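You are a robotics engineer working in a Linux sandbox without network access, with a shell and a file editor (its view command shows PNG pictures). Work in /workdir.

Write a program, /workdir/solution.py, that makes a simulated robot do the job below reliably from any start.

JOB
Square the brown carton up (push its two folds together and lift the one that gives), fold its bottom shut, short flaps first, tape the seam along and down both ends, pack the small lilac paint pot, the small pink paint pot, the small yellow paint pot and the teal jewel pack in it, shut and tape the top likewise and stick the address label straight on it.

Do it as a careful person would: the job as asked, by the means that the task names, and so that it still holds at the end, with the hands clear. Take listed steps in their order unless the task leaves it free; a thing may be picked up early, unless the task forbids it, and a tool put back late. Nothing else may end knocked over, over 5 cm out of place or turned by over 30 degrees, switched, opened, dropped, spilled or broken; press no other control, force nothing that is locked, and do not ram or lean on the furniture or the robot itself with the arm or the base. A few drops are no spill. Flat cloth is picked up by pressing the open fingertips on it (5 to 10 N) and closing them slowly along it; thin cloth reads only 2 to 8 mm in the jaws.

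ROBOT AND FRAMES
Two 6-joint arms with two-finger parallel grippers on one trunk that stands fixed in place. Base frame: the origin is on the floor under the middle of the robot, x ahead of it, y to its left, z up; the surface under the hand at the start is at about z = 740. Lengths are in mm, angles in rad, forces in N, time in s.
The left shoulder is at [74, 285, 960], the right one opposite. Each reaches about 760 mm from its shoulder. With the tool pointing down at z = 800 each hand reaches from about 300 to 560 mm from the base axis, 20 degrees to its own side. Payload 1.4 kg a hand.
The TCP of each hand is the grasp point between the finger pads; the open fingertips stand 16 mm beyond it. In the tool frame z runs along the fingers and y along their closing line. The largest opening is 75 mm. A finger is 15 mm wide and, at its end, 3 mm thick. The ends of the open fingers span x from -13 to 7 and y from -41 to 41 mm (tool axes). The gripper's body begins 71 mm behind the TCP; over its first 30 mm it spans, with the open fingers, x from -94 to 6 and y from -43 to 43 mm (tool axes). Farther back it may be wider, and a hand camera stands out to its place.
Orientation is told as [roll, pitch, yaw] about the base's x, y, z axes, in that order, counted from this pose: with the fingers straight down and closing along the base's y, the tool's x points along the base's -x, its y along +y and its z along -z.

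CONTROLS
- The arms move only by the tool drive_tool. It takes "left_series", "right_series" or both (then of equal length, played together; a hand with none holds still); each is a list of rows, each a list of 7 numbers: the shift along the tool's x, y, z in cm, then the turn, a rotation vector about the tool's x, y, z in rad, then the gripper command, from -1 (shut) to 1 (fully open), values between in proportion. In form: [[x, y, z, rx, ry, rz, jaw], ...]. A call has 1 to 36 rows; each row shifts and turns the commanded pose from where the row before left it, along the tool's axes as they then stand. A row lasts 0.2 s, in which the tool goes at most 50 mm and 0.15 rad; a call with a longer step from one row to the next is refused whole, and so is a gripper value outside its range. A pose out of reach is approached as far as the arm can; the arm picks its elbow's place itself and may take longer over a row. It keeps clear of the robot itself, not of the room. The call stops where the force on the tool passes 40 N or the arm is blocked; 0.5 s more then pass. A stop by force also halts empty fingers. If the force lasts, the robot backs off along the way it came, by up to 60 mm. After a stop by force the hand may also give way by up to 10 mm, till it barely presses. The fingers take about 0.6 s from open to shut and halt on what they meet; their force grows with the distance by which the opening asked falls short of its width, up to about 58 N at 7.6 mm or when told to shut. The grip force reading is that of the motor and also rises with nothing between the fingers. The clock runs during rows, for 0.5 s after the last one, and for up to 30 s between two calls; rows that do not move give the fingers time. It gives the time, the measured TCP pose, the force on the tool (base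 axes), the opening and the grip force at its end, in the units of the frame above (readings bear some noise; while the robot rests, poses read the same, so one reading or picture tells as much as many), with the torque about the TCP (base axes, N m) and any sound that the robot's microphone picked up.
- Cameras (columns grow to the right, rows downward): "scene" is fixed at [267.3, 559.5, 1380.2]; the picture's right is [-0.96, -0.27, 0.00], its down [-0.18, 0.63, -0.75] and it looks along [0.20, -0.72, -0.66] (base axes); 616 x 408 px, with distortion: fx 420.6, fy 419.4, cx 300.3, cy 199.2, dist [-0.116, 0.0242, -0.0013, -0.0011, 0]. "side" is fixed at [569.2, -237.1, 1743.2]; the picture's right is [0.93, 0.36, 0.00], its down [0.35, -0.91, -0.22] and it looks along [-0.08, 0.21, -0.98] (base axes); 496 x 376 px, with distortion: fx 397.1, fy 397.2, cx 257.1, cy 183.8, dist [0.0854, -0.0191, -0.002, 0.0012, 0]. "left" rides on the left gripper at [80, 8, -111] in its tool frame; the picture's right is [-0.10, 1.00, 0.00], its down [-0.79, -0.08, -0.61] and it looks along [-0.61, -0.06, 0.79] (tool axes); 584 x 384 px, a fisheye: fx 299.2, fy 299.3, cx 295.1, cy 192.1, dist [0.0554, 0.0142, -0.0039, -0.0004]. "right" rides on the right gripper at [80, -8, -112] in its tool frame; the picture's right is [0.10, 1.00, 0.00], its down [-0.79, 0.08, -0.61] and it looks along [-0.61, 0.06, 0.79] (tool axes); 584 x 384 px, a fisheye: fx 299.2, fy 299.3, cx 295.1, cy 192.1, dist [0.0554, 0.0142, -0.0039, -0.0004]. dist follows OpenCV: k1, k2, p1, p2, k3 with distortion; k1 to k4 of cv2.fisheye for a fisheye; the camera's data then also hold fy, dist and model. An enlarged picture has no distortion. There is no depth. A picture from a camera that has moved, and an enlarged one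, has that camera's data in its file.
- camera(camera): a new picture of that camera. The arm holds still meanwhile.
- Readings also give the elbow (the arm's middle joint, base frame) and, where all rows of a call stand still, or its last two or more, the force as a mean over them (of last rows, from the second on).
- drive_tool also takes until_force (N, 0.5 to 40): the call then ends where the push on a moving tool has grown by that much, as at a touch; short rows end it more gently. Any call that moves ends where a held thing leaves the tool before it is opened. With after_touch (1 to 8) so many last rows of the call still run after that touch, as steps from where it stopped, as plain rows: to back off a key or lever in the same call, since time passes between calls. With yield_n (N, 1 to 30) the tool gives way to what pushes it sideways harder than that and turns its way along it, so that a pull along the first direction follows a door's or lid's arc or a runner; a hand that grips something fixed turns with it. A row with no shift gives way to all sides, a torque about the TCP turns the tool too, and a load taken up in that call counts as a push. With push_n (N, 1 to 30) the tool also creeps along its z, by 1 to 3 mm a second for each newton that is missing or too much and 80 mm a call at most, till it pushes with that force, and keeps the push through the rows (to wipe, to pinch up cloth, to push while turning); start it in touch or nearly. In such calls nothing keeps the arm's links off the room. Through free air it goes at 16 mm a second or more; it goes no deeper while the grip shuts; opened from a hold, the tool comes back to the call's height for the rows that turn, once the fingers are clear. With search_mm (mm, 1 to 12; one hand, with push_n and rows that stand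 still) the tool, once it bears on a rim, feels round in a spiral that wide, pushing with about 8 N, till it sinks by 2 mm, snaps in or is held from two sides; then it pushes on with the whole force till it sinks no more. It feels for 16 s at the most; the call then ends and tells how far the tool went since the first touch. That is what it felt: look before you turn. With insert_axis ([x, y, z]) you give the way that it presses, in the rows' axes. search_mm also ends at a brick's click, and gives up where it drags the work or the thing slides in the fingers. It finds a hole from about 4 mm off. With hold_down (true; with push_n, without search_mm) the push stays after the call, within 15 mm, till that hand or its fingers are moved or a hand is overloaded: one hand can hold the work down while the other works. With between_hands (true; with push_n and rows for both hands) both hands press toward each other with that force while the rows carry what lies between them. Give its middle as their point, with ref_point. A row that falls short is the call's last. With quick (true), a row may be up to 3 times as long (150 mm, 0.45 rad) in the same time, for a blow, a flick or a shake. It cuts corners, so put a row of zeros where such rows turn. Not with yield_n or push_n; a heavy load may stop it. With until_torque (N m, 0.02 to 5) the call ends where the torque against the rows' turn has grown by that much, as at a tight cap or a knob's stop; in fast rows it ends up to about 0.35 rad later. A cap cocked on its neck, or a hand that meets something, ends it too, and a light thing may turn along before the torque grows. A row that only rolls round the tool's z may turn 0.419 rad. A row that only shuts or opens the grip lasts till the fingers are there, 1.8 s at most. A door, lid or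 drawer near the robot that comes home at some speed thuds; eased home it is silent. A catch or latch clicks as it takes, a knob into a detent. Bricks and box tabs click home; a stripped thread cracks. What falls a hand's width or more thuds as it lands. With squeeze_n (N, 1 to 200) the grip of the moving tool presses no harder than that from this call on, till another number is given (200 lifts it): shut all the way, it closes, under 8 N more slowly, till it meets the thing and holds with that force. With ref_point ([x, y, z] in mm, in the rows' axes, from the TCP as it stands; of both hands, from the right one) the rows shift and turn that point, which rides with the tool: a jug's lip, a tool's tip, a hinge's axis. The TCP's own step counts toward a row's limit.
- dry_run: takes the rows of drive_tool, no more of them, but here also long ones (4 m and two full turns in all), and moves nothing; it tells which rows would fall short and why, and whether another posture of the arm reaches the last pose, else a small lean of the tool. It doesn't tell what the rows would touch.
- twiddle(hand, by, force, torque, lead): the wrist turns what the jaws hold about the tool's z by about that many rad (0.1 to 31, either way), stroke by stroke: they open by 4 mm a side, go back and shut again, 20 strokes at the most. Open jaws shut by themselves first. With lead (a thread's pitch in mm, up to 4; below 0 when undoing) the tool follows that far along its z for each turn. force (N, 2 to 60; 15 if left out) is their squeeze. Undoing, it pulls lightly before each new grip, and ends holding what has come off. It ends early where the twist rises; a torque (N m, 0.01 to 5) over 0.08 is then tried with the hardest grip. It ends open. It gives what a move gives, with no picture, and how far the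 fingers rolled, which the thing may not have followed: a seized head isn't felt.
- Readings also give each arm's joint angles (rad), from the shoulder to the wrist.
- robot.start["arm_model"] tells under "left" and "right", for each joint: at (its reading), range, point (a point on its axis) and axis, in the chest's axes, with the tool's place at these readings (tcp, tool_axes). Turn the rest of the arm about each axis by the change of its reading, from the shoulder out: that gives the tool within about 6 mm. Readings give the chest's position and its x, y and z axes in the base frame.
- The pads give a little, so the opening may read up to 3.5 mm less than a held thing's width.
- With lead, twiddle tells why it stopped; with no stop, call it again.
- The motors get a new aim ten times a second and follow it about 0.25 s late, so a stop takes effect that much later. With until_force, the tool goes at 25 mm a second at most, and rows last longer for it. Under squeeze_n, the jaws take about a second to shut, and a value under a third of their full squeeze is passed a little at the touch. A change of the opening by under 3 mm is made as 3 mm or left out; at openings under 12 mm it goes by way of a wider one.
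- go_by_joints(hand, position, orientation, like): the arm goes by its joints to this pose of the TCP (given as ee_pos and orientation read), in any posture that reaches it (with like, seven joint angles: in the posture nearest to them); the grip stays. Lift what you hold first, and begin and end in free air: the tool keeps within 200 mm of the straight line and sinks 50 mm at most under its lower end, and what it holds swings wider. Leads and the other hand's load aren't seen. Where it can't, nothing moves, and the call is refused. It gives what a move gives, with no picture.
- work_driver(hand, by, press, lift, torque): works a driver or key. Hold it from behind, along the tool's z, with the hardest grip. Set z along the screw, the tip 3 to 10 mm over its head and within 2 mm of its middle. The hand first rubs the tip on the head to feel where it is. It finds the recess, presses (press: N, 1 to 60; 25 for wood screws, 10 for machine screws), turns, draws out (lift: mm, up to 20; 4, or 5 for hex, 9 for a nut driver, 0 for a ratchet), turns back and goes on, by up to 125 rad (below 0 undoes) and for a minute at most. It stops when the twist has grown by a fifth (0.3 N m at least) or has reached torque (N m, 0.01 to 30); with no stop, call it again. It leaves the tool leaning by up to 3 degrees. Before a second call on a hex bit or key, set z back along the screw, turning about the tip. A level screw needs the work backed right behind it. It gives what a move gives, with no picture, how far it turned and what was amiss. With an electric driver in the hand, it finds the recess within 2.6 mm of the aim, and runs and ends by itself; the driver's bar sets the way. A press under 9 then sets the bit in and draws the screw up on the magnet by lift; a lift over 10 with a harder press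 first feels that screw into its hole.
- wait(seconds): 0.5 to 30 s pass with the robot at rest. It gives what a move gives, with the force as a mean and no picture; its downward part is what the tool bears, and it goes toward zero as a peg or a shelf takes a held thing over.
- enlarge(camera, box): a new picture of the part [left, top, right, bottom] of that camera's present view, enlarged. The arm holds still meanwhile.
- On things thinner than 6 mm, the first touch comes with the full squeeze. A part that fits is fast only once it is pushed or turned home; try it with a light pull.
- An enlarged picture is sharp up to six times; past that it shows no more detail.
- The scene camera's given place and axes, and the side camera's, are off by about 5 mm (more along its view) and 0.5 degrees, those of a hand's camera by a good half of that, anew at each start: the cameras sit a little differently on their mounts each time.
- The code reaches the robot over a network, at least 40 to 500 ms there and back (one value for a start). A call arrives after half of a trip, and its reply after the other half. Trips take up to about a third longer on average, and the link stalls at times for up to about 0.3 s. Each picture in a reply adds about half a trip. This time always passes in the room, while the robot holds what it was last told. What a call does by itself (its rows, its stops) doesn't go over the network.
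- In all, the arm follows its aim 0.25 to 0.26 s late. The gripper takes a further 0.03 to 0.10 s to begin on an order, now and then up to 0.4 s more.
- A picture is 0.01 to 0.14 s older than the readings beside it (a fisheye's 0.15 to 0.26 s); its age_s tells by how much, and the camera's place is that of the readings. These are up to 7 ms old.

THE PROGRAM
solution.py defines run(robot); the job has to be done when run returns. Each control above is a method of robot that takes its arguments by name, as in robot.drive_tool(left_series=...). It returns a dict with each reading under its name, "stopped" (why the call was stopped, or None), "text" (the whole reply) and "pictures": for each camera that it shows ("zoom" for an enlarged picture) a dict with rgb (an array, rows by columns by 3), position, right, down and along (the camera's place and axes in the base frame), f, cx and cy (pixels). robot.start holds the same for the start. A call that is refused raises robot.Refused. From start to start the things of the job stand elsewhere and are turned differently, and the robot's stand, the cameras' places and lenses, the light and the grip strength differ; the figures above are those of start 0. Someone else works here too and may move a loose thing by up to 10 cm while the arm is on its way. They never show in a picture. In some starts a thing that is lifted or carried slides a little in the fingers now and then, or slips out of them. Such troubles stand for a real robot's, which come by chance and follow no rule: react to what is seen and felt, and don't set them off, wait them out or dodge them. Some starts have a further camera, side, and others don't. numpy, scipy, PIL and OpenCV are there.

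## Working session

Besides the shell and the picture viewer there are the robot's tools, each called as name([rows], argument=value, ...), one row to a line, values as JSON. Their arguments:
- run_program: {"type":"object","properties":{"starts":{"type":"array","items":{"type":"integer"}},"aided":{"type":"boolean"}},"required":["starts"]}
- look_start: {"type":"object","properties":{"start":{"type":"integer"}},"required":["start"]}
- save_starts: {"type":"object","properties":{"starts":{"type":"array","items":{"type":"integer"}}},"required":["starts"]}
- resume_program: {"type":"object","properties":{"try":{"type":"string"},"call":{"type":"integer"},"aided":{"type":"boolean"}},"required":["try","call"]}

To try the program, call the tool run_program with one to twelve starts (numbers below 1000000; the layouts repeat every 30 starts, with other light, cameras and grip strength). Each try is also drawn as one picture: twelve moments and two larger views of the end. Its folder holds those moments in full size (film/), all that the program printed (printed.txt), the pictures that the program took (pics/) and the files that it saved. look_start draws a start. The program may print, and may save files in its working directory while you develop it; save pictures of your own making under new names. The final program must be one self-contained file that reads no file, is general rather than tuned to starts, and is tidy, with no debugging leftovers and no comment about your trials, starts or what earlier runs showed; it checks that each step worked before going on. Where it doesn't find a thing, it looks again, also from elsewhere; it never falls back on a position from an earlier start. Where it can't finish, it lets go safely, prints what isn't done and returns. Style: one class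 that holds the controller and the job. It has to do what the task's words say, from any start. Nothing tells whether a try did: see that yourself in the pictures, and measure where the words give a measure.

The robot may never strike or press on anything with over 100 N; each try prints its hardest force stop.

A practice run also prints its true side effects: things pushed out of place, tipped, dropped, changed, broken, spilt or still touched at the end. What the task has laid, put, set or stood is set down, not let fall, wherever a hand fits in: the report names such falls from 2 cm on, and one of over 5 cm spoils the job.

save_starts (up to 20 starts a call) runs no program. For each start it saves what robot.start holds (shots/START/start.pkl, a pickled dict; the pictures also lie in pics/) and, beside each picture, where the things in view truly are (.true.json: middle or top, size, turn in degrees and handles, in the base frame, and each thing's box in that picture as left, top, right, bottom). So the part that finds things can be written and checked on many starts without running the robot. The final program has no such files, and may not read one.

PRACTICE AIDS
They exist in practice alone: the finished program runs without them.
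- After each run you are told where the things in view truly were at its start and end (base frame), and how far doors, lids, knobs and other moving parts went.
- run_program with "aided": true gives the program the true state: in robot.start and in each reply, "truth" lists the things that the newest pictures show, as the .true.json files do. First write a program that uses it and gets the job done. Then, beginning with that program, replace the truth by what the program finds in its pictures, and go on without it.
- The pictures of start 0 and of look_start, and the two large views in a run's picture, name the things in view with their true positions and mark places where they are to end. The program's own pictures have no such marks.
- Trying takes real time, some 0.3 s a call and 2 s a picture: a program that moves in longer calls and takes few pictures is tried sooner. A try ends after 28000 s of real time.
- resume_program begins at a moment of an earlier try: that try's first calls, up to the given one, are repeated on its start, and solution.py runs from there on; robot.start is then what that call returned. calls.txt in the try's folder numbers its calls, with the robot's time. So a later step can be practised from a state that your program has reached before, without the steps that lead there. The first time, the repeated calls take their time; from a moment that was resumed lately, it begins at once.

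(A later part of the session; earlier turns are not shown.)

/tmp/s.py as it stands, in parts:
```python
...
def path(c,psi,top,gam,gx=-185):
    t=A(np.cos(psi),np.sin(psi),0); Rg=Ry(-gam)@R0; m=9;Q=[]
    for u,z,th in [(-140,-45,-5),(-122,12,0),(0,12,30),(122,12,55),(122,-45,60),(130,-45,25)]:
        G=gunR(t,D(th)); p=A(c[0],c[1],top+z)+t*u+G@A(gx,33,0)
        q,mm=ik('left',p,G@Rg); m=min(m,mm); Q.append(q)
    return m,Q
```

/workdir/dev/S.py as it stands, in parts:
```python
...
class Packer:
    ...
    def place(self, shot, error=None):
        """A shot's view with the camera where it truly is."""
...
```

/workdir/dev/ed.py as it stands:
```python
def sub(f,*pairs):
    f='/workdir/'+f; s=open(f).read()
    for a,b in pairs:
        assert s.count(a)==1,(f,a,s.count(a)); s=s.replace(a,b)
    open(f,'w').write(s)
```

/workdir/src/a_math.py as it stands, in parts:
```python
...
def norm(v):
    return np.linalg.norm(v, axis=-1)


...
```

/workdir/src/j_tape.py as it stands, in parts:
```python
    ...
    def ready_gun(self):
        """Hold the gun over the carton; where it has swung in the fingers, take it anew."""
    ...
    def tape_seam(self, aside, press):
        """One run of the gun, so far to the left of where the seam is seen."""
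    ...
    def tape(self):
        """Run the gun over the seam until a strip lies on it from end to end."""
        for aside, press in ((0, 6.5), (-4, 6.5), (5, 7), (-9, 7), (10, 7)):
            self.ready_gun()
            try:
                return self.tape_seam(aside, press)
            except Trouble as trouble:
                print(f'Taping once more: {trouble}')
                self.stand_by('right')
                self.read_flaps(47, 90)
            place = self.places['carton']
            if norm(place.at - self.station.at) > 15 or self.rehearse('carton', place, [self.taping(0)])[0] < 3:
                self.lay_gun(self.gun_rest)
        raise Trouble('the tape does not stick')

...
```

```bash
cd /workdir; python3 - <<'E'
import sys; sys.path.insert(0,'dev')
from ed import sub
sub('src/j_tape.py',
('''        """Run the gun over the seam until a strip lies on it from end to end."""
        for aside, press in ((0, 6.5), (-4, 6.5), (5, 7), (-9, 7), (10, 7)):
            self.ready_gun()
            try:
                return self.tape_seam(aside, press)
''','''        """Run the gun over the seam until a strip lies on it from end to end; more gently if the carton slides."""
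        press = 6.5
        for aside in (0, -4, 5, -9, 10):
            self.ready_gun()
            before = self.places['carton']
            try:
                return self.tape_seam(aside, press)
'''),
("""            place = self.places['carton']
            if norm(place.at - self.station.at) > 15 or""","""            place = self.places['carton']
            press = max(press - 1, 5) if norm(place.at - before.at) > 9 else min(press + .3, 7)
            if norm(place.at - self.station.at) > 15 or"""))
E
cat src/h_erect.py; sed -n 1,60p src/a_math.py
```

```text
    # ------------------------------------------------------------ from the flat blank to a standing carton

    def slide_blank(self, station):
        """Press a fingertip of each hand on the blank, the right one folding it flat if need be, and draw it to its place."""
        def sliding(hand, x, azimuth, tilt):
            way = touch((x, 15, 750), aim(azimuth, tilt), -UP)
            ways = towed(way._replace(force=-4 * UP), self.places['blank'], station, 2.5)
            rises = [self.far_fold(a)[0] - self.far_fold(2)[0] for a in np.arange(self.places['blank'].shape[0], 12, -12)]
            down = [shifted(way, rise, force=-4 * UP) if hand == 'right' else shifted(way, rise + 20 * UP) for rise in rises]
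            top = (down + [way])[0]._replace(force=STILL)
            return ([shifted(top, 60 * UP)], [shifted(top, 14 * UP)], down + [way._replace(force=-4 * UP)], ways,
                    [shifted(ways[-1], 10 * UP, force=STILL), shifted(ways[-1], 60 * UP, force=STILL)])

        place, task = self.places['blank'], {}
        for h, xs in zip(HANDS, ((60, 20), (-190, -150))):
            ahead = bearing((place.at + station.at) / 2 - BASE[h]) - (place.yaw + station.yaw) / 2 + 15 * SIDE[h]
            task[h] = sliding, [(x, ahead + d, tilt) for tilt in (15, 30, 45, 58) for x in xs for d in (0, -25, 25)]
        plan = self.approach('blank', task)
        self.follow(plan, 1, hold=1)
        self.follow(plan, 2, step=6, hold=1)
        self.follow(plan, 3, step=10, swing=.05, hold=1)
        self.follow(plan, 4, step=15)
        self.note('blank', station._replace(shape=(2,)))
        self.inspect('blank')

    @staticmethod
    def far_fold(opening):
        """The fold that rises as the blank opens, and the push toward the other fold that keeps it rising."""
        fold = vec(SLACK - LENGTH / 2, 0, TABLE + BOARD) + WIDTH * heading(180 - opening)[[0, 2, 1]]
        return fold, unit(vec(SLACK + LENGTH / 2, 0, TABLE) - fold) * np.interp(opening, (8, 15, 25, 35, 50, 108), (22, 18, 13, 9, 6.5, 5))

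    def stopping(self, openings, azimuth, tilt):
        """The left fingertip, leaning away on the table, stops the lower layer at the near fold."""
        def stop(opening, push):
            R = lean(azimuth, -np.interp(opening, (50, 108), (32, 50)), tilt)
            return touch((SLACK + LENGTH / 2 + 5, 0, TABLE + 1.5), R, -UP, (-push, 0, -2 - .07 * push))

        way, last = (stop(a, 0)._replace(force=STILL) for a in (2, openings[-1]))
        return ([shifted(way, vec(8, 0, 60))], [shifted(way, vec(1, 0, 14))], [stop(2, 0), stop(2, 0), stop(2, 4)],
                [stop(a, self.far_fold(a)[1][0]) for a in openings],
                [last, shifted(last, vec(12, 0, 20)), shifted(last, vec(50, 0, 65))])

    def breaking(self, hand, azimuth, tilt):
        """The shut right fingers overhang the far fold, lift it and push till the layers part."""
        def wedge(opening, push):
            R = lean(azimuth, -6 - .1 * opening, tilt)
            return Way(self.far_fold(opening)[0] + BOARD * UP - R @ vec(1.5, 5.5, 4), R, 0, vec(push))

        rising = (9, 10, 15, 25, 35, 50, 65)
        if hand == 'left':
            legs = self.stopping((2, *rising), azimuth, tilt)
            first = legs[3][0]
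            legs[3][:2] = [first._replace(force=first.force * share) for share in (.4, self.effort)]
            legs[4][:0] = [legs[3][-1]._replace(force=legs[3][-1].force * share) for share in (.7, .5)]
            return legs
        way = wedge(2, STILL)
        return ([shifted(way, vec(-22, 0, 60))], [shifted(way, vec(-20, 0, 14))],
                [shifted(way, vec(-18, 0, 1)), wedge(2, (1, 0, -1)), wedge(2, (5, 0, -1))],
                [wedge(9, self.far_fold(9)[1] * .4)] + [wedge(a, self.far_fold(a)[1] * (self.effort if a == 9 else 1)) for a in rising],
                [wedge(48, (2, 0, -1)), wedge(36, STILL), shifted(wedge(30, STILL), vec(-20, 0, 15)), shifted(wedge(30, STILL), vec(-30, 0, 60))])

    def squaring(self, hand, azimuth, tilt):
        """The open right fingers straddle the far fold and take it over, beyond square."""
        R, now = lean(azimuth, 22, tilt), self.places['blank'].shape[0]

        def cradle(opening, force=STILL):
            fold = self.far_fold(opening)[0] + BOARD * UP
            return touch(fold + vec(-BOARD + 19 / math.tan(deg(max(opening, 90))), 0, -19) + 25 * R[:, 1], R, -UP, force, 50)

        now = now if now > 12 else 25
        openings = np.linspace(now + 6, 108, 7)
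        if hand == 'left':
            return self.stopping(openings, azimuth, tilt)
        way, square = cradle(now), cradle(90)
        return ([shifted(way, vec(-24, 0, 60))], [shifted(way, vec(-22, 0, 20))],
                [shifted(way, vec(-20, 0, 3)), cradle(now, (1, 0, -1)), cradle(now, (4, 0, -1))],
                [cradle(a, self.far_fold(a)[1] - 2 * UP) for a in openings], [cradle(108, (1, 0, -11))] * 3,
                [cradle(a, (1.5, 0, -push)) for a, push in ((118, 10), (126, 9), (131, 8))],
                [cradle(a, (0, 0, -2)) for a in (122, 108, 95)] + [shifted(square, vec(x, 0, z)) for x, z in ((-10, 6), (-45, 12), (-75, 50))])

    def open_blank(self, task, expected):
        """Push the blank's folds together; returns the angle at which it stays."""
        plan = self.approach('blank', task)
        self.follow(plan, 1, step=15)
        self.settle(*HANDS)
        self.follow(plan, 2, step=5, hold=1)
        if norm(self.reply['left_ft_force']) > 14:
            plan['left'] = self.anchored('left', plan['left'])
        self.follow(plan, 3, step=6)
        self.follow(plan, 4, step=12)
        if len(plan['right']) > 5:
            self.note('blank', self.places['blank']._replace(shape=(108,)))
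            self.stand_by('left')
            self.follow(plan, 5, ['right'], step=6)
            for _ in range(2):
                self.call('wait', seconds=30)
            self.follow(plan, 6, ['right'], step=8)
        self.note('blank', self.places['blank']._replace(shape=(expected,)))
        return self.inspect('blank').shape[0]

    def tipping(self, hand, azimuth, tilt):
        """Pinched near its bottom flaps and lifted, the tube swings down onto its top flaps."""
        side, opening = SIDE[hand], max(self.places['blank'].shape[0], 80)
        R, inward = lean(azimuth, -42 * side, tilt), vec(-side, 0, 0)

        def pinch(y, z, gap=0, force=min(4.3 + .35 * self.slips, 5)):
            return touch((side * (113.5 + gap) - 25 / math.tan(deg(opening)), y, z), R, inward, force * inward)

        rising = (37, 800), (37, 840), (37, 880), (37, 900), (15, 903), (-10, 904), (-35, 901)
        return ([pinch(37, 860, 55, 0)], [pinch(37, 772, 22, 0), pinch(37, 768, 12, 0)], [pinch(37, 768)],
                [pinch(*point) for point in rising], [pinch(-35, 901, 0, 0), pinch(-35, 905, 45, 0)])

    def tip_up(self, task):
        """Stand the tube up; False if it is still lying.

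        The right fingertip lifts a little higher than the left one, which keeps the tube from folding up again;
        less so where the pinch already pushes the tube beyond square.
        """
        plan = self.approach('blank', task)
        self.follow(plan, 1, step=15)
        self.settle(*HANDS)
        self.follow(plan, 2, step=4, hold=4)
        lying = self.places['blank']
        pinched = self.track(self.pictures_of(self.middle('blank')), 'blank') or lying
        higher = np.clip(8 - .8 * (pinched.shape[0] - lying.shape[0]) + (0, -4, 4)[self.slips % 3], -5, 12)
        plan['right'][3] = [shifted(way, UP * np.interp(way.p[2], (832, 912), (higher, 0))) for way in plan['right'][3]]
        self.follow(plan, 3, step=9, hold=2)
        self.follow(plan, 4, step=12)
        standing = Place(lying.at + turn('z', lying.yaw) @ vec(-2, -85, 0), lying.yaw, (RIM['bottom'], 180 - lying.shape[0], 0, 0, 0, 0))
        return self.tell_apart({'blank': lying, 'carton': standing}) == 'carton'

    def erect(self):
        """Square the blank up and stand it on its top flaps."""
        def gripping(hand, azimuth, tilt):
            R, out = lean(azimuth, -42 * SIDE[hand], tilt), vec(SIDE[hand], 0, 0)
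            return out @ R[:, 0] < -.17 and beside(R, out)

        def crept(hand, *style):
            return [[shifted(way, vec(12 * (hand == 'left'), 0, 0)) for way in leg] for leg in self.squaring(hand, *style)]

        stops = [(-90 + d, tilt) for tilt in (5, 20, 30) for d in (0, -20, 20)]
        pinches = [(-90 + d, tilt) for tilt in (20, 30, 10, 0, 40, -10) for d in (0, -6, 6, -12, 12, -19, 19)]
        breaking = {'left': (self.breaking, stops), 'right': (self.breaking, [(-90, tilt) for tilt in (12, 22, 32, 42)])}
        squaring = {'left': (self.squaring, stops), 'right': (self.squaring, [(-90, tilt) for tilt in (15, 25, 35, 45, 5)])}
        tipping = {h: (self.tipping, [style for style in pinches if gripping(h, *style)]) for h in HANDS}
        ideal = Place(vec(*WORK, 0) + vec(0, 10 + 2 * self.table.yaw, 0), 95 + self.table.yaw / 2)
        feet = np.c_[np.vstack([lattice((-95, 95), (-105, 105)), [(-170, 0)]]), np.zeros(5)]
        tasks = [breaking, {h: (crept, styles) for h, (_, styles) in squaring.items()}, tipping]
        for k in range(9):
            if 'carton' in self.places:
                return
            opening = self.places['blank'].shape[0]
            to_do = [tipping] if opening > 76 else [squaring, tipping]
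            if opening < 13 or self.rehearse('blank', self.places['blank'], to_do)[0] < max(-4 * k, -14):
                self.position('blank', self.slide_blank, ideal, range(-24, 25, 8), tasks, feet)
                if k == 0:
                    self.gather()
            opening = self.places['blank'].shape[0]
            if opening > 76:
                self.slips += not self.tip_up(tipping)
            else:
                opened = self.open_blank(*((breaking, 25) if opening < 13 else (squaring, 85))) > 13
                self.effort = 1.1 if opened else min(self.effort + .15, 1.4)
        raise Trouble('the carton does not square up')

"""Erects, tapes, packs and labels a slotted carton with two soft six-joint arms.

Lengths are in mm, forces in N; angles are in rad unless they go through deg(), turn() or aim().
Poses are (position, rotation) pairs in the true base frame: the arms' joint offsets and flex are
measured with the hand cameras at the start and are taken out in the motion layer.
"""
import contextlib
import itertools
import math
from collections import namedtuple

import cv2
import numpy as np
from scipy import ndimage, optimize, sparse, spatial
from scipy.spatial.transform import Rotation

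# ---------------------------------------------------------------- geometry

deg = math.radians


def vec(*v):
    return np.array(v if len(v) > 1 else v[0], float)


def norm(v):
    return np.linalg.norm(v, axis=-1)


def unit(v):
    return vec(v) / norm(vec(v))[..., None]


def rot(v):
    return Rotation.from_rotvec(vec(v)).as_matrix()


def rot_vector(R):
    return Rotation.from_matrix(R).as_rotvec()


def turn(axis, degrees):
    """Rotation about the x, y or z axis."""
    c, s = math.cos(deg(degrees)), math.sin(deg(degrees))
    return vec({'x': [[1, 0, 0], [0, c, -s], [0, s, c]], 'y': [[c, 0, s], [0, 1, 0], [-s, 0, c]],
                'z': [[c, -s, 0], [s, c, 0], [0, 0, 1]]}[axis])


def heading(degrees):
    return vec(math.cos(deg(degrees)), math.sin(deg(degrees)), 0)


def bearing(v):
    return math.degrees(math.atan2(v[1], v[0]))


def wrap(degrees, period=360):
    return (degrees + period / 2) % period - period / 2
```

```bash
cd /workdir; ls; cat build.sh; wc -l src/*.py
```

```text
__pycache__
build.sh
dev
log.txt
pics
runs
shots
solution.py
src
start0
v
x
#!/bin/bash
# build.sh [experiment.py] : solution.py = src/* (+ dev tail + experiment); dev/S.py = importable copy
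cd /workdir
cat src/[a-y]_*.py dev/tail.py > dev/S.py
if [ -n "$1" ]; then cat dev/S.py "$1" > solution.py; else cat src/[a-z]_*.py > solution.py; fi
python3 -m py_compile solution.py
   273 src/a_math.py
    83 src/b_const.py
   317 src/b_see.py
   317 src/c_motion.py
   190 src/d_calib.py
   143 src/e_find.py
   124 src/f_plan.py
   221 src/g_goods.py
   165 src/h_erect.py
   184 src/i_fold.py
   330 src/j_tape.py
   126 src/k_pack.py
    83 src/l_label.py
    56 src/m_job.py
     4 src/z_run.py
  2616 total
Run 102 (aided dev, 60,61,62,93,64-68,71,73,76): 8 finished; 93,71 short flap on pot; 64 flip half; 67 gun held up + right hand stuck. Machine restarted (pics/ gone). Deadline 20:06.
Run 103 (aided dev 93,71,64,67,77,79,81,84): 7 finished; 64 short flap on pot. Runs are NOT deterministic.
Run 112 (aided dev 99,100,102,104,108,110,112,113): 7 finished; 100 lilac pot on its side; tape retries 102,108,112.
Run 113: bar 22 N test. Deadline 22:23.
```

```bash
cd /workdir; export OMP_NUM_THREADS=1; ./build.sh; cat src/m_job.py src/z_run.py; grep -n "adrift" src/*.py dev/*.py; python3 -m pyflakes solution.py 2>&1 | head
```

```text
    # ------------------------------------------------------------ the whole job

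    def prepare(self):
        """Calibrate the arms and cameras, and find everything."""
        if self.table is None or not self.places:
            self.begin()
            shots = self.survey()
            self.swing_to(**PARK)
            self.calibrate(shots)
            self.map_table(shots)
        for name in ('blank', 'tape gun', 'label', *GOODS):
            if name not in self.places:
                self.seek(name)
        self.gun_home = self.places['tape gun']

    def withdraw(self):
        """Stop pressing, set down what the hands hold, and take them clear."""
        self.move(**dict.fromkeys(HANDS, Way(force=STILL)), hold=2)
        if self.cargo['left'] is not None:
            self.stand_by('right')
            self.lay_gun(self.gun_rest or self.gun_home)
        if self.held:
            self.set_down()
        for h in HANDS:
            self.stand_by(h)

    def work(self):
        """Do the steps in turn; after a setback, withdraw and take the step up again where it stands."""
        steps = {'find the things': self.prepare,
                 'square the carton up': self.erect,
                 'shut and tape the bottom': lambda: self.close('bottom', self.turning(), 50),
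                 'turn the carton over': self.flip,
                 'pack the goods': self.pack,
                 'shut and tape the top': lambda: self.close('top', self.labelling()),
                 'stick the label on': self.stick_label,
                 'put the tape gun back': self.return_gun}
        undone = []
        for what, step in steps.items():
            if undone and (step != self.return_gun or self.gun_rest is None) or not self.persist(what, step):
                undone.append(what)
        self.cargo['right'] = self.cargo['right'] if self.held else None
        self.persist('take the hands clear', self.withdraw)
        print('Not done: ' + ', '.join(undone) if undone else 'The parcel is packed, taped and labelled.')

    def persist(self, what, step, tries=3):
        for _ in range(tries):
            try:
                if self.upset:
                    self.withdraw()
                self.upset = False
                step()
                return True
            except Exception as trouble:
                print(f'Trying to {what}: {trouble}')
                self.upset = True
        return False


def run(robot):
    Packer(robot).work()
src/c_motion.py:18:        self.upset, self.adrift = False, set()
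src/c_motion.py:68:        Where that is refused, the hand is adrift: its commands are off until it is adopted at a freer place.
src/c_motion.py:71:        self.adrift.discard(hand)
src/c_motion.py:77:                self.adrift.add(hand)
src/c_motion.py:297:            if hand in self.adrift:
dev/S.py:691:        self.upset, self.adrift = False, set()
dev/S.py:741:        Where that is refused, the hand is adrift: its commands are off until it is adopted at a freer place.
dev/S.py:744:        self.adrift.discard(hand)
dev/S.py:750:                self.adrift.add(hand)
dev/S.py:970:            if hand in self.adrift:
dev/S.py:2662:    s.contact = dict.fromkeys(HANDS, 10 * UP); s.cargo = dict.fromkeys(HANDS); s.things = {}; s.adrift = set()
dev/S.py:2751:                s = resume(robot, f.split('/')[-2], int(n)); [s.__dict__.setdefault(k, v) for k, v in dict(station=None, gun_rest=None, held=None, label_skew=None, slips=0, upset=False, adrift=set(), closed={'bottom': 0, 'top': 0}).items()]; s.depth = 0; s.packed = list(s.packed); log('resumed', f, n)
dev/S.py:2828:    s = resume(robot, run, n); s.depth = 0; s.verbose = False; s.slips = 0; s.upset = False; s.adrift = set(); s.__dict__.setdefault('closed', {'bottom': 0, 'top': 0})
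dev/tail.py:50:    s.contact = dict.fromkeys(HANDS, 10 * UP); s.cargo = dict.fromkeys(HANDS); s.things = {}; s.adrift = set()
dev/tail.py:139:                s = resume(robot, f.split('/')[-2], int(n)); [s.__dict__.setdefault(k, v) for k, v in dict(station=None, gun_rest=None, held=None, label_skew=None, slips=0, upset=False, adrift=set(), closed={'bottom': 0, 'top': 0}).items()]; s.depth = 0; s.packed = list(s.packed); log('resumed', f, n)
dev/tail.py:216:    s = resume(robot, run, n); s.depth = 0; s.verbose = False; s.slips = 0; s.upset = False; s.adrift = set(); s.__dict__.setdefault('closed', {'bottom': 0, 'top': 0})
python3.13: No module named pyflakes
```

```bash
cd /workdir; cat src/c_motion.py
```

```text
class Packer:
    """The controller and the job."""

    def __init__(self, robot):
        self.robot = robot
        self.reply = robot.start
        self.fixed = [name for name in robot.start['pictures'] if name not in HANDS]
        self.error = {name: np.zeros(18 if name in HANDS else 6) for name in (*HANDS, *self.fixed)}
        self.mount, self.clear, self.command, self.goal, self.bias = {}, {}, {}, {}, {}
        self.load = dict.fromkeys(HANDS)
        self.contact = dict.fromkeys(HANDS, 10 * UP)
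        self.cargo = dict.fromkeys(HANDS)
        self.places, self.things, self.packed, self.heard = {}, {}, [], ''
        self.gun_grip, self.gun_home, self.gun_rest = GUN_GRIP, None, None
        self.table = self.held = self.hold = self.label_skew = None
        self.station, self.seam, self.stop, self.steer = None, None, None, 0
        self.closed, self.effort, self.slips = {'bottom': 0, 'top': 0}, 1.1, 0
        self.upset, self.adrift = False, set()
        for hand in HANDS:
            p, R = self.reading(hand)
            view = make_view(hand, robot.start['pictures'][hand])
            self.mount[hand] = (view.at - p) @ R, R.T @ view.R
            self.goal[hand] = Way(jaw=OPEN)
            self.adopt(hand)

    # ------------------------------------------------------------ motion

    def call(self, control, **arguments):
        reply = getattr(self.robot, control)(**arguments)
        if 'left_ee_pos' in reply:
            self.reply = reply
            self.heard += ''.join(line for line in reply['text'].splitlines() if line.startswith('heard'))
        return reply

    def reading(self, hand):
        angles = Rotation.from_euler('xyz', self.reply[hand + '_orientation'])
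        return vec(self.reply[hand + '_ee_pos']), angles.as_matrix() @ FINGERS_DOWN

    def width(self, hand):
        return self.reply[hand + '_width']

    def joints(self, hand):
        """The joints as read, and the torques that they bear."""
        q = inverse(hand, *self.reading(hand))[0]
        beyond = inverse(hand, *self.command[hand])[0] - q
        return q, own_weight(chain(hand, q)) + GAIN * (beyond - np.clip(beyond, -FRICTION, FRICTION) * .7)

    @staticmethod
    def deviation(error, torque):
        """True joint angles less those read."""
        return error[6:12] - FLEX * torque - PLAY * np.tanh(torque / GAIN / .01)

    def true_pose(self, hand, joints, error):
        p, R = chain(hand, joints[0] + self.deviation(error, joints[1]))[:2]
        return BASE[hand] + error[:3] + rot(error[3:6]) @ (p - BASE[hand]), rot(error[3:6]) @ R

    def pose(self, hand):
        return self.true_pose(hand, self.joints(hand), self.error[hand])

    def solve(self, hand, pose):
        """The true joint angles for a pose, and their margin."""
        shift, tilt = self.error[hand][:3], rot(self.error[hand][3:6])
        return inverse(hand, BASE[hand] + (pose[0] - BASE[hand] - shift) @ tilt, tilt.T @ pose[1])

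    def adopt(self, hand, known=True):
        """Take the place where a hand stands as its goal; unless it is known to be so, command it first.

        Where that is refused, the hand is adrift: its commands are off until it is adopted at a freer place.
        """
        self.command[hand] = self.reading(hand)
        self.adrift.discard(hand)
        if not known:
            try:
                self.call('go_by_joints', hand=hand, position=self.reply[hand + '_ee_pos'],
                          orientation=self.reply[hand + '_orientation'])
            except self.robot.Refused:
                self.adrift.add(hand)
        self.bias[hand] = np.zeros(6)
        self.goal[hand] = Way(*self.pose(hand), self.goal[hand].jaw, np.zeros(3))

    def order(self, hand, q, bias, force):
        """The pose to command so that the arm truly stands at q while it exerts the force."""
        c = chain(hand, q)
        torque = joint_torque(c, c.p + c.R @ self.contact[hand], force)
        if self.load[hand]:
            weight, centre = self.load[hand]
            torque = torque + joint_torque(c, c.p + c.R @ centre, weight * UP)
        q = q + bias + torque / GAIN - self.deviation(self.error[hand], own_weight(c) + torque)
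        return chain(hand, np.clip(q, Q_MIN + .004, Q_MAX - .004))[:2]

    @staticmethod
    def between(hand, a, b, count, by_joints=False):
        """So many even steps from pose a to pose b."""
        shares = np.arange(1, count + 1) / count
        if by_joints:
            qa, qb = inverse(hand, *a[:2])[0], inverse(hand, *b[:2])[0]
            return [chain(hand, qa + (qb - qa) * s)[:2] for s in shares[:-1]] + [tuple(b[:2])]
        w = rot_vector(a[1].T @ b[1])
        return [(a[0] + (b[0] - a[0]) * s, a[1] @ rot(w * s)) for s in shares]

    @staticmethod
    def stride(a, b, step, swing):
        return max(norm(b[0] - a[0]) / step, norm(rot_vector(a[1].T @ b[1])) / swing)

    def move(self, left=None, right=None, step=25, swing=.1, by_joints=False, hold=0, **options):
        """Lead the hands together through their waypoints; returns why they stopped, if they did.

        An arm that ends far behind its command counts as blocked, so such a move ends by dropping the lead for friction.
        """
        routes = {h: w if isinstance(w, list) else [w] for h, w in zip(HANDS, (left, right)) if w is not None}
        paths = {h: [self.goal[h]] for h in routes}
        for i in range(max(map(len, routes.values()))):
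            ends = {h: Way(*(old if new is None else new
                             for new, old in zip(Way(*route[min(i, len(route) - 1)]), paths[h][-1])))
                    for h, route in routes.items()}
            count = max(1, *(math.ceil(norm(ends[h].force - paths[h][-1].force) / 3) for h in routes))
            while True:
                legs = {h: self.between(h, paths[h][-1], ends[h], count, by_joints) for h in routes}
                excess = max(self.stride(a, b, step, swing)
                             for h in routes for a, b in zip([paths[h][-1]] + legs[h], legs[h]))
                if excess <= 1.001:
                    break
                count = max(count + 1, int(count * excess))
            for h in routes:
                forces = np.linspace(paths[h][-1].force, ends[h].force, count + 1)[1:]
                paths[h] += [Way(*pose, ends[h].jaw, force) for pose, force in zip(legs[h], forces)]
        plans, slack = {}, {}
        for h, path in paths.items():
            path += [path[-1]] * hold
            solved = [self.solve(h, way) for way in path]
            if min(margin for _, margin in solved[1:]) < min(solved[0][1], 0) - .06:
                raise Trouble(f'a pose is out of the {h} arm\'s reach')
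            bias, plans[h] = self.bias[h], []
            for (before, _), (q, _), way in zip(solved, solved[1:], path[1:]):
                bias = np.clip(bias + 4 * (q - before), np.minimum(bias, -FRICTION), np.maximum(bias, FRICTION))
                plans[h].append((self.order(h, q, bias, way.force), way, bias))
            slack[h] = self.order(h, q, -bias / 2, way.force), way, -bias / 2
        if max(norm(plan[-1][0][0] - plan[-1][1].p) for plan in plans.values()) > 65:
            plans = {h: plan + [plan[-1], slack[h]] for h, plan in plans.items()}
        return self.play(plans, **options)

    def play(self, plans, **options):
        """Send planned commands as rows, in as many calls as they take."""
        rows, states = {h: [] for h in plans}, {h: [] for h in plans}
        now = dict(self.command)
        for steps in zip(*plans.values()):
            count = 1 + int(max(self.stride(now[h], step[0], 49, .147) for h, step in zip(plans, steps)))
            for h, (command, way, bias) in zip(plans, steps):
                for pose in self.between(h, now[h], command, count):
                    p, R = now[h]
                    rows[h].append(np.r_[(pose[0] - p) @ R / 10, rot_vector(R.T @ pose[1]),
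                                         np.clip(2 * way.jaw / OPEN - 1, -1, 1)].tolist())
                    states[h].append((pose, way, bias))
                    now[h] = pose
        for first in range(0, len(rows[h]), 36):
            reply = self.call('drive_tool', **{h + '_series': rows[h][first:first + 36] for h in plans}, **options)
            for h in plans:
                self.command[h], self.goal[h], self.bias[h] = states[h][first:first + 36][-1]
            known = 'commanded pose is now' in reply['text']
            if reply['stopped'] or known or 'out of reach' in reply['text']:
                for h in HANDS if known else plans:
                    self.adopt(h, known and h in plans)
                return reply['stopped'] or 'ended early'
        return None

    def settle(self, *hands, tolerance=1.5, tries=2):
        """Work off what friction leaves between free hands and their goals."""
        for _ in range(tries):
            plans = {}
            for h in hands:
                way, pose = self.goal[h], self.pose(h)
                if self.stride(pose, way, tolerance, .012) > 1:
                    q, bias = self.solve(h, way)[0], self.bias[h]
                    lack = q - self.solve(h, pose)[0]
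                    bias = bias + np.clip(3 * lack, np.minimum(-FRICTION - bias, lack), np.maximum(FRICTION - bias, lack))
                    bias = np.clip(bias, -4 * FRICTION, 4 * FRICTION)
                    plans[h] = [(self.order(h, q, bias, way.force), way, bias)] * 2
            if not plans:
                return
            self.play(plans)

    def anchored(self, hand, legs):
        """Some legs, moved to where a hand has come to rest, so that it no longer strains toward its goal."""
        (p, R), goal = self.pose(hand), self.goal[hand]
        self.goal[hand], self.bias[hand] = goal._replace(p=p, R=R), np.zeros(6)
        return [[shifted(way, p - goal.p, R=R @ goal.R.T @ way.R) for way in leg] for leg in legs]

    def swing_to(self, left=None, right=None, hold=0):
        return self.move(left, right, step=45, swing=.14, by_joints=True, hold=hold)

    def spheres(self, hand, q, way=Way(), true=True):
        """Spheres that cover an arm in a posture: as it truly stands, or as its controller takes it to."""
        jaw, error = self.goal[hand].jaw if way.jaw is None else way.jaw, self.error[hand]
        if not true:
            return body(chain(hand, q - error[6:12]), jaw)
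        spheres = body(chain(hand, q), jaw, self.cargo[hand] if way.cargo is None else way.cargo)
        spheres[:, :3] = BASE[hand] + error[:3] + (spheres[:, :3] - BASE[hand]) @ rot(error[3:6]).T
        return spheres

    def gaps(self, hand, q, way, ignore=()):
        """Room (mm) that a posture leaves to the table, the chest, its own upper arm, the other arm and each thing."""
        def to_robot(spheres, true):
            tool, arm = np.split(spheres, [-len(ARM)])
            theirs = None if other in ignore else self.spheres(other, self.solve(other, self.goal[other])[0], true=true)
            return vec(clearance(spheres, CHEST).min() + 3 + 5 * true, min(clearance(tool, SHOULDER[hand]).min() + 8, apart(tool, arm[:6])),
                       math.inf if theirs is None else apart(spheres, theirs) - (8 if true else 20))

        other, own = HANDS[hand == 'left'], self.spheres(hand, q, way)
        robot = to_robot(own, True)
        if robot.min() < 45:
            robot = np.minimum(robot, to_robot(self.spheres(hand, q, way, False), False))
        heights = own[:, 2] - own[:, 3] - TABLE
        if 'table' in ignore:
            heights[:2 * len(FINGER)] += 28
            heights[2 * len(FINGER) + len(PALM):-len(ARM)] += 28
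        return np.r_[heights.min(), robot, room(own, [b for name, blocks in self.things.items() if name not in ignore for b in blocks])]

    def ease(self, hand, ways, ignore=(), floor=-math.inf):
        """The least room that some poses leave, with 0.01 rad to a joint's limit counted as 1 mm.

        It is not worked out in full once it falls to the floor.
        """
        least, postures = math.inf, []
        for way in ways:
            q, margin = self.solve(hand, way)
            least = min(least, 100 * margin - 100 * (margin < 0))
            postures.append(q)
            if least <= floor:
                return least
        for q, way in zip(postures, ways):
            least = min(least, self.gaps(hand, q, way, ignore).min())
            if least <= floor:
                break
        return least

    def route(self, hand, way, shyness=.1):
        """Waypoints that lead a hand to a pose round everything known; it draws away from what its ends are close to."""
        now = self.goal[hand]
        wide = Way(jaw=max(now.jaw, way.jaw or 0))
        start, end = self.solve(hand, now)[0], self.solve(hand, way)[0]
        ends = [(q, self.gaps(hand, q, wide) - 3) for q in (start, end)]
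        enough = np.full(len(ends[0][1]), 22.)
        enough[1:4] += 80 * max(shyness - .1, 0)

        def span(a, b):
            return abs((b - a) * vec(400, 400, 400, 240, 200, 160)).max()

        def fits(q):
            need = np.min([gaps + shyness * max(span(q, at) - 25, 0) for at, gaps in ends], 0)
            outreach = (chain(hand, q).origins[4] - BASE[hand]) @ heading(-SIDE[hand] * math.degrees(q[0]))
            bent = q[2] >= min(.7, start[2], end[2])
            return outreach > 70 and bent and (self.gaps(hand, q, wide) >= np.minimum(need, enough)).all()

        def free(a, b):
            return all(fits(a + (b - a) * share) for share in (np.arange(2 + span(a, b) // 12) * .618 + .5) % 1)

        def pose_of(q):
            return Way(*self.true_pose(hand, (q, np.zeros(6)), np.r_[self.error[hand][:6], np.zeros(6)]), way.jaw)

        if free(start, end):
            return [way]
        rng = np.random.default_rng(0)
        seen = [start], [end]
        lifted = [self.solve(hand, shifted(pose, lift * UP))[0] for lift in (70, 140, 220, 300) for pose in (now, way)]
        for k in range(400 if shyness else 1500):
            q = (start, end, (start + end) / 2)[k % 3] + rng.normal(size=6) * min(.15 + k / 300, .9) + vec(0, -.2, 0, 0, 0, 0)
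            q = np.clip(lifted[k] if k < len(lifted) else q, Q_MIN + .1, Q_MAX - .1)
            if not fits(q) or norm(self.solve(hand, pose_of(q))[0] - q) > .1:
                continue
            for side in (0, 1):
                if free(seen[side][0], q):
                    for mate in sorted(seen[1 - side], key=lambda m: norm(m - q) + norm(m - seen[1 - side][0]))[:4]:
                        if free(q, mate):
                            vias = (mate, q) if side else (q, mate)
                            return [pose_of(via) for via in vias if via is not start and via is not end] + [way]
                    seen[side].append(q)
        if shyness:
            return self.route(hand, way, 0)
        raise Trouble(f'the {hand} arm finds no way round the things on the table')

    def travel(self, hold=0, **ways):
        """Take one hand after the other to its pose, first the one whose pose is freer of the other arm.

        A hand that runs into something goes back the way it came.
        """
        leeway = {hand: self.gaps(hand, self.solve(hand, way)[0], way)[3] for hand, way in ways.items()}
        order = sorted(ways, key=leeway.get, reverse=True)
        if leeway[order[0]] < 12 and len(order) > 1:
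            self.stand_by(order[1])
        for hand in order:
            for shyness in (.1, .3, .5):
                start, route = self.goal[hand], self.route(hand, ways[hand], shyness)
                if not self.swing_to(**{hand: route}, hold=hold):
                    break
            else:
                raise HeldUp(f'the {hand} arm is held up on its way')
            if hand in self.adrift:
                self.adopt(hand, False)
                self.swing_to(**{hand: route[-1]}, hold=hold)
            if self.stride(self.pose(hand), self.goal[hand], 38, .2) > 1:
                self.adopt(hand, False)
                self.swing_to(**{hand: route[-2::-1] + [start]})
                raise HeldUp(f'the {hand} hand has run into something')

    def stand_by(self, hand):
        if self.stride(self.goal[hand], PARK[hand], 20, .2) > 1:
            self.travel(**{hand: PARK[hand]._replace(jaw=OPEN if self.cargo[hand] is None else 0)})

    def grip(self, hand, jaw, **options):
        return self.move(**{hand: Way(jaw=jaw)}, hold=4, **options)

    def begin(self):
        """Make the commanded poses known, then clear the table's view."""
        for h in HANDS:
            self.adopt(h, False)
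        self.swing_to(**PARK)
```

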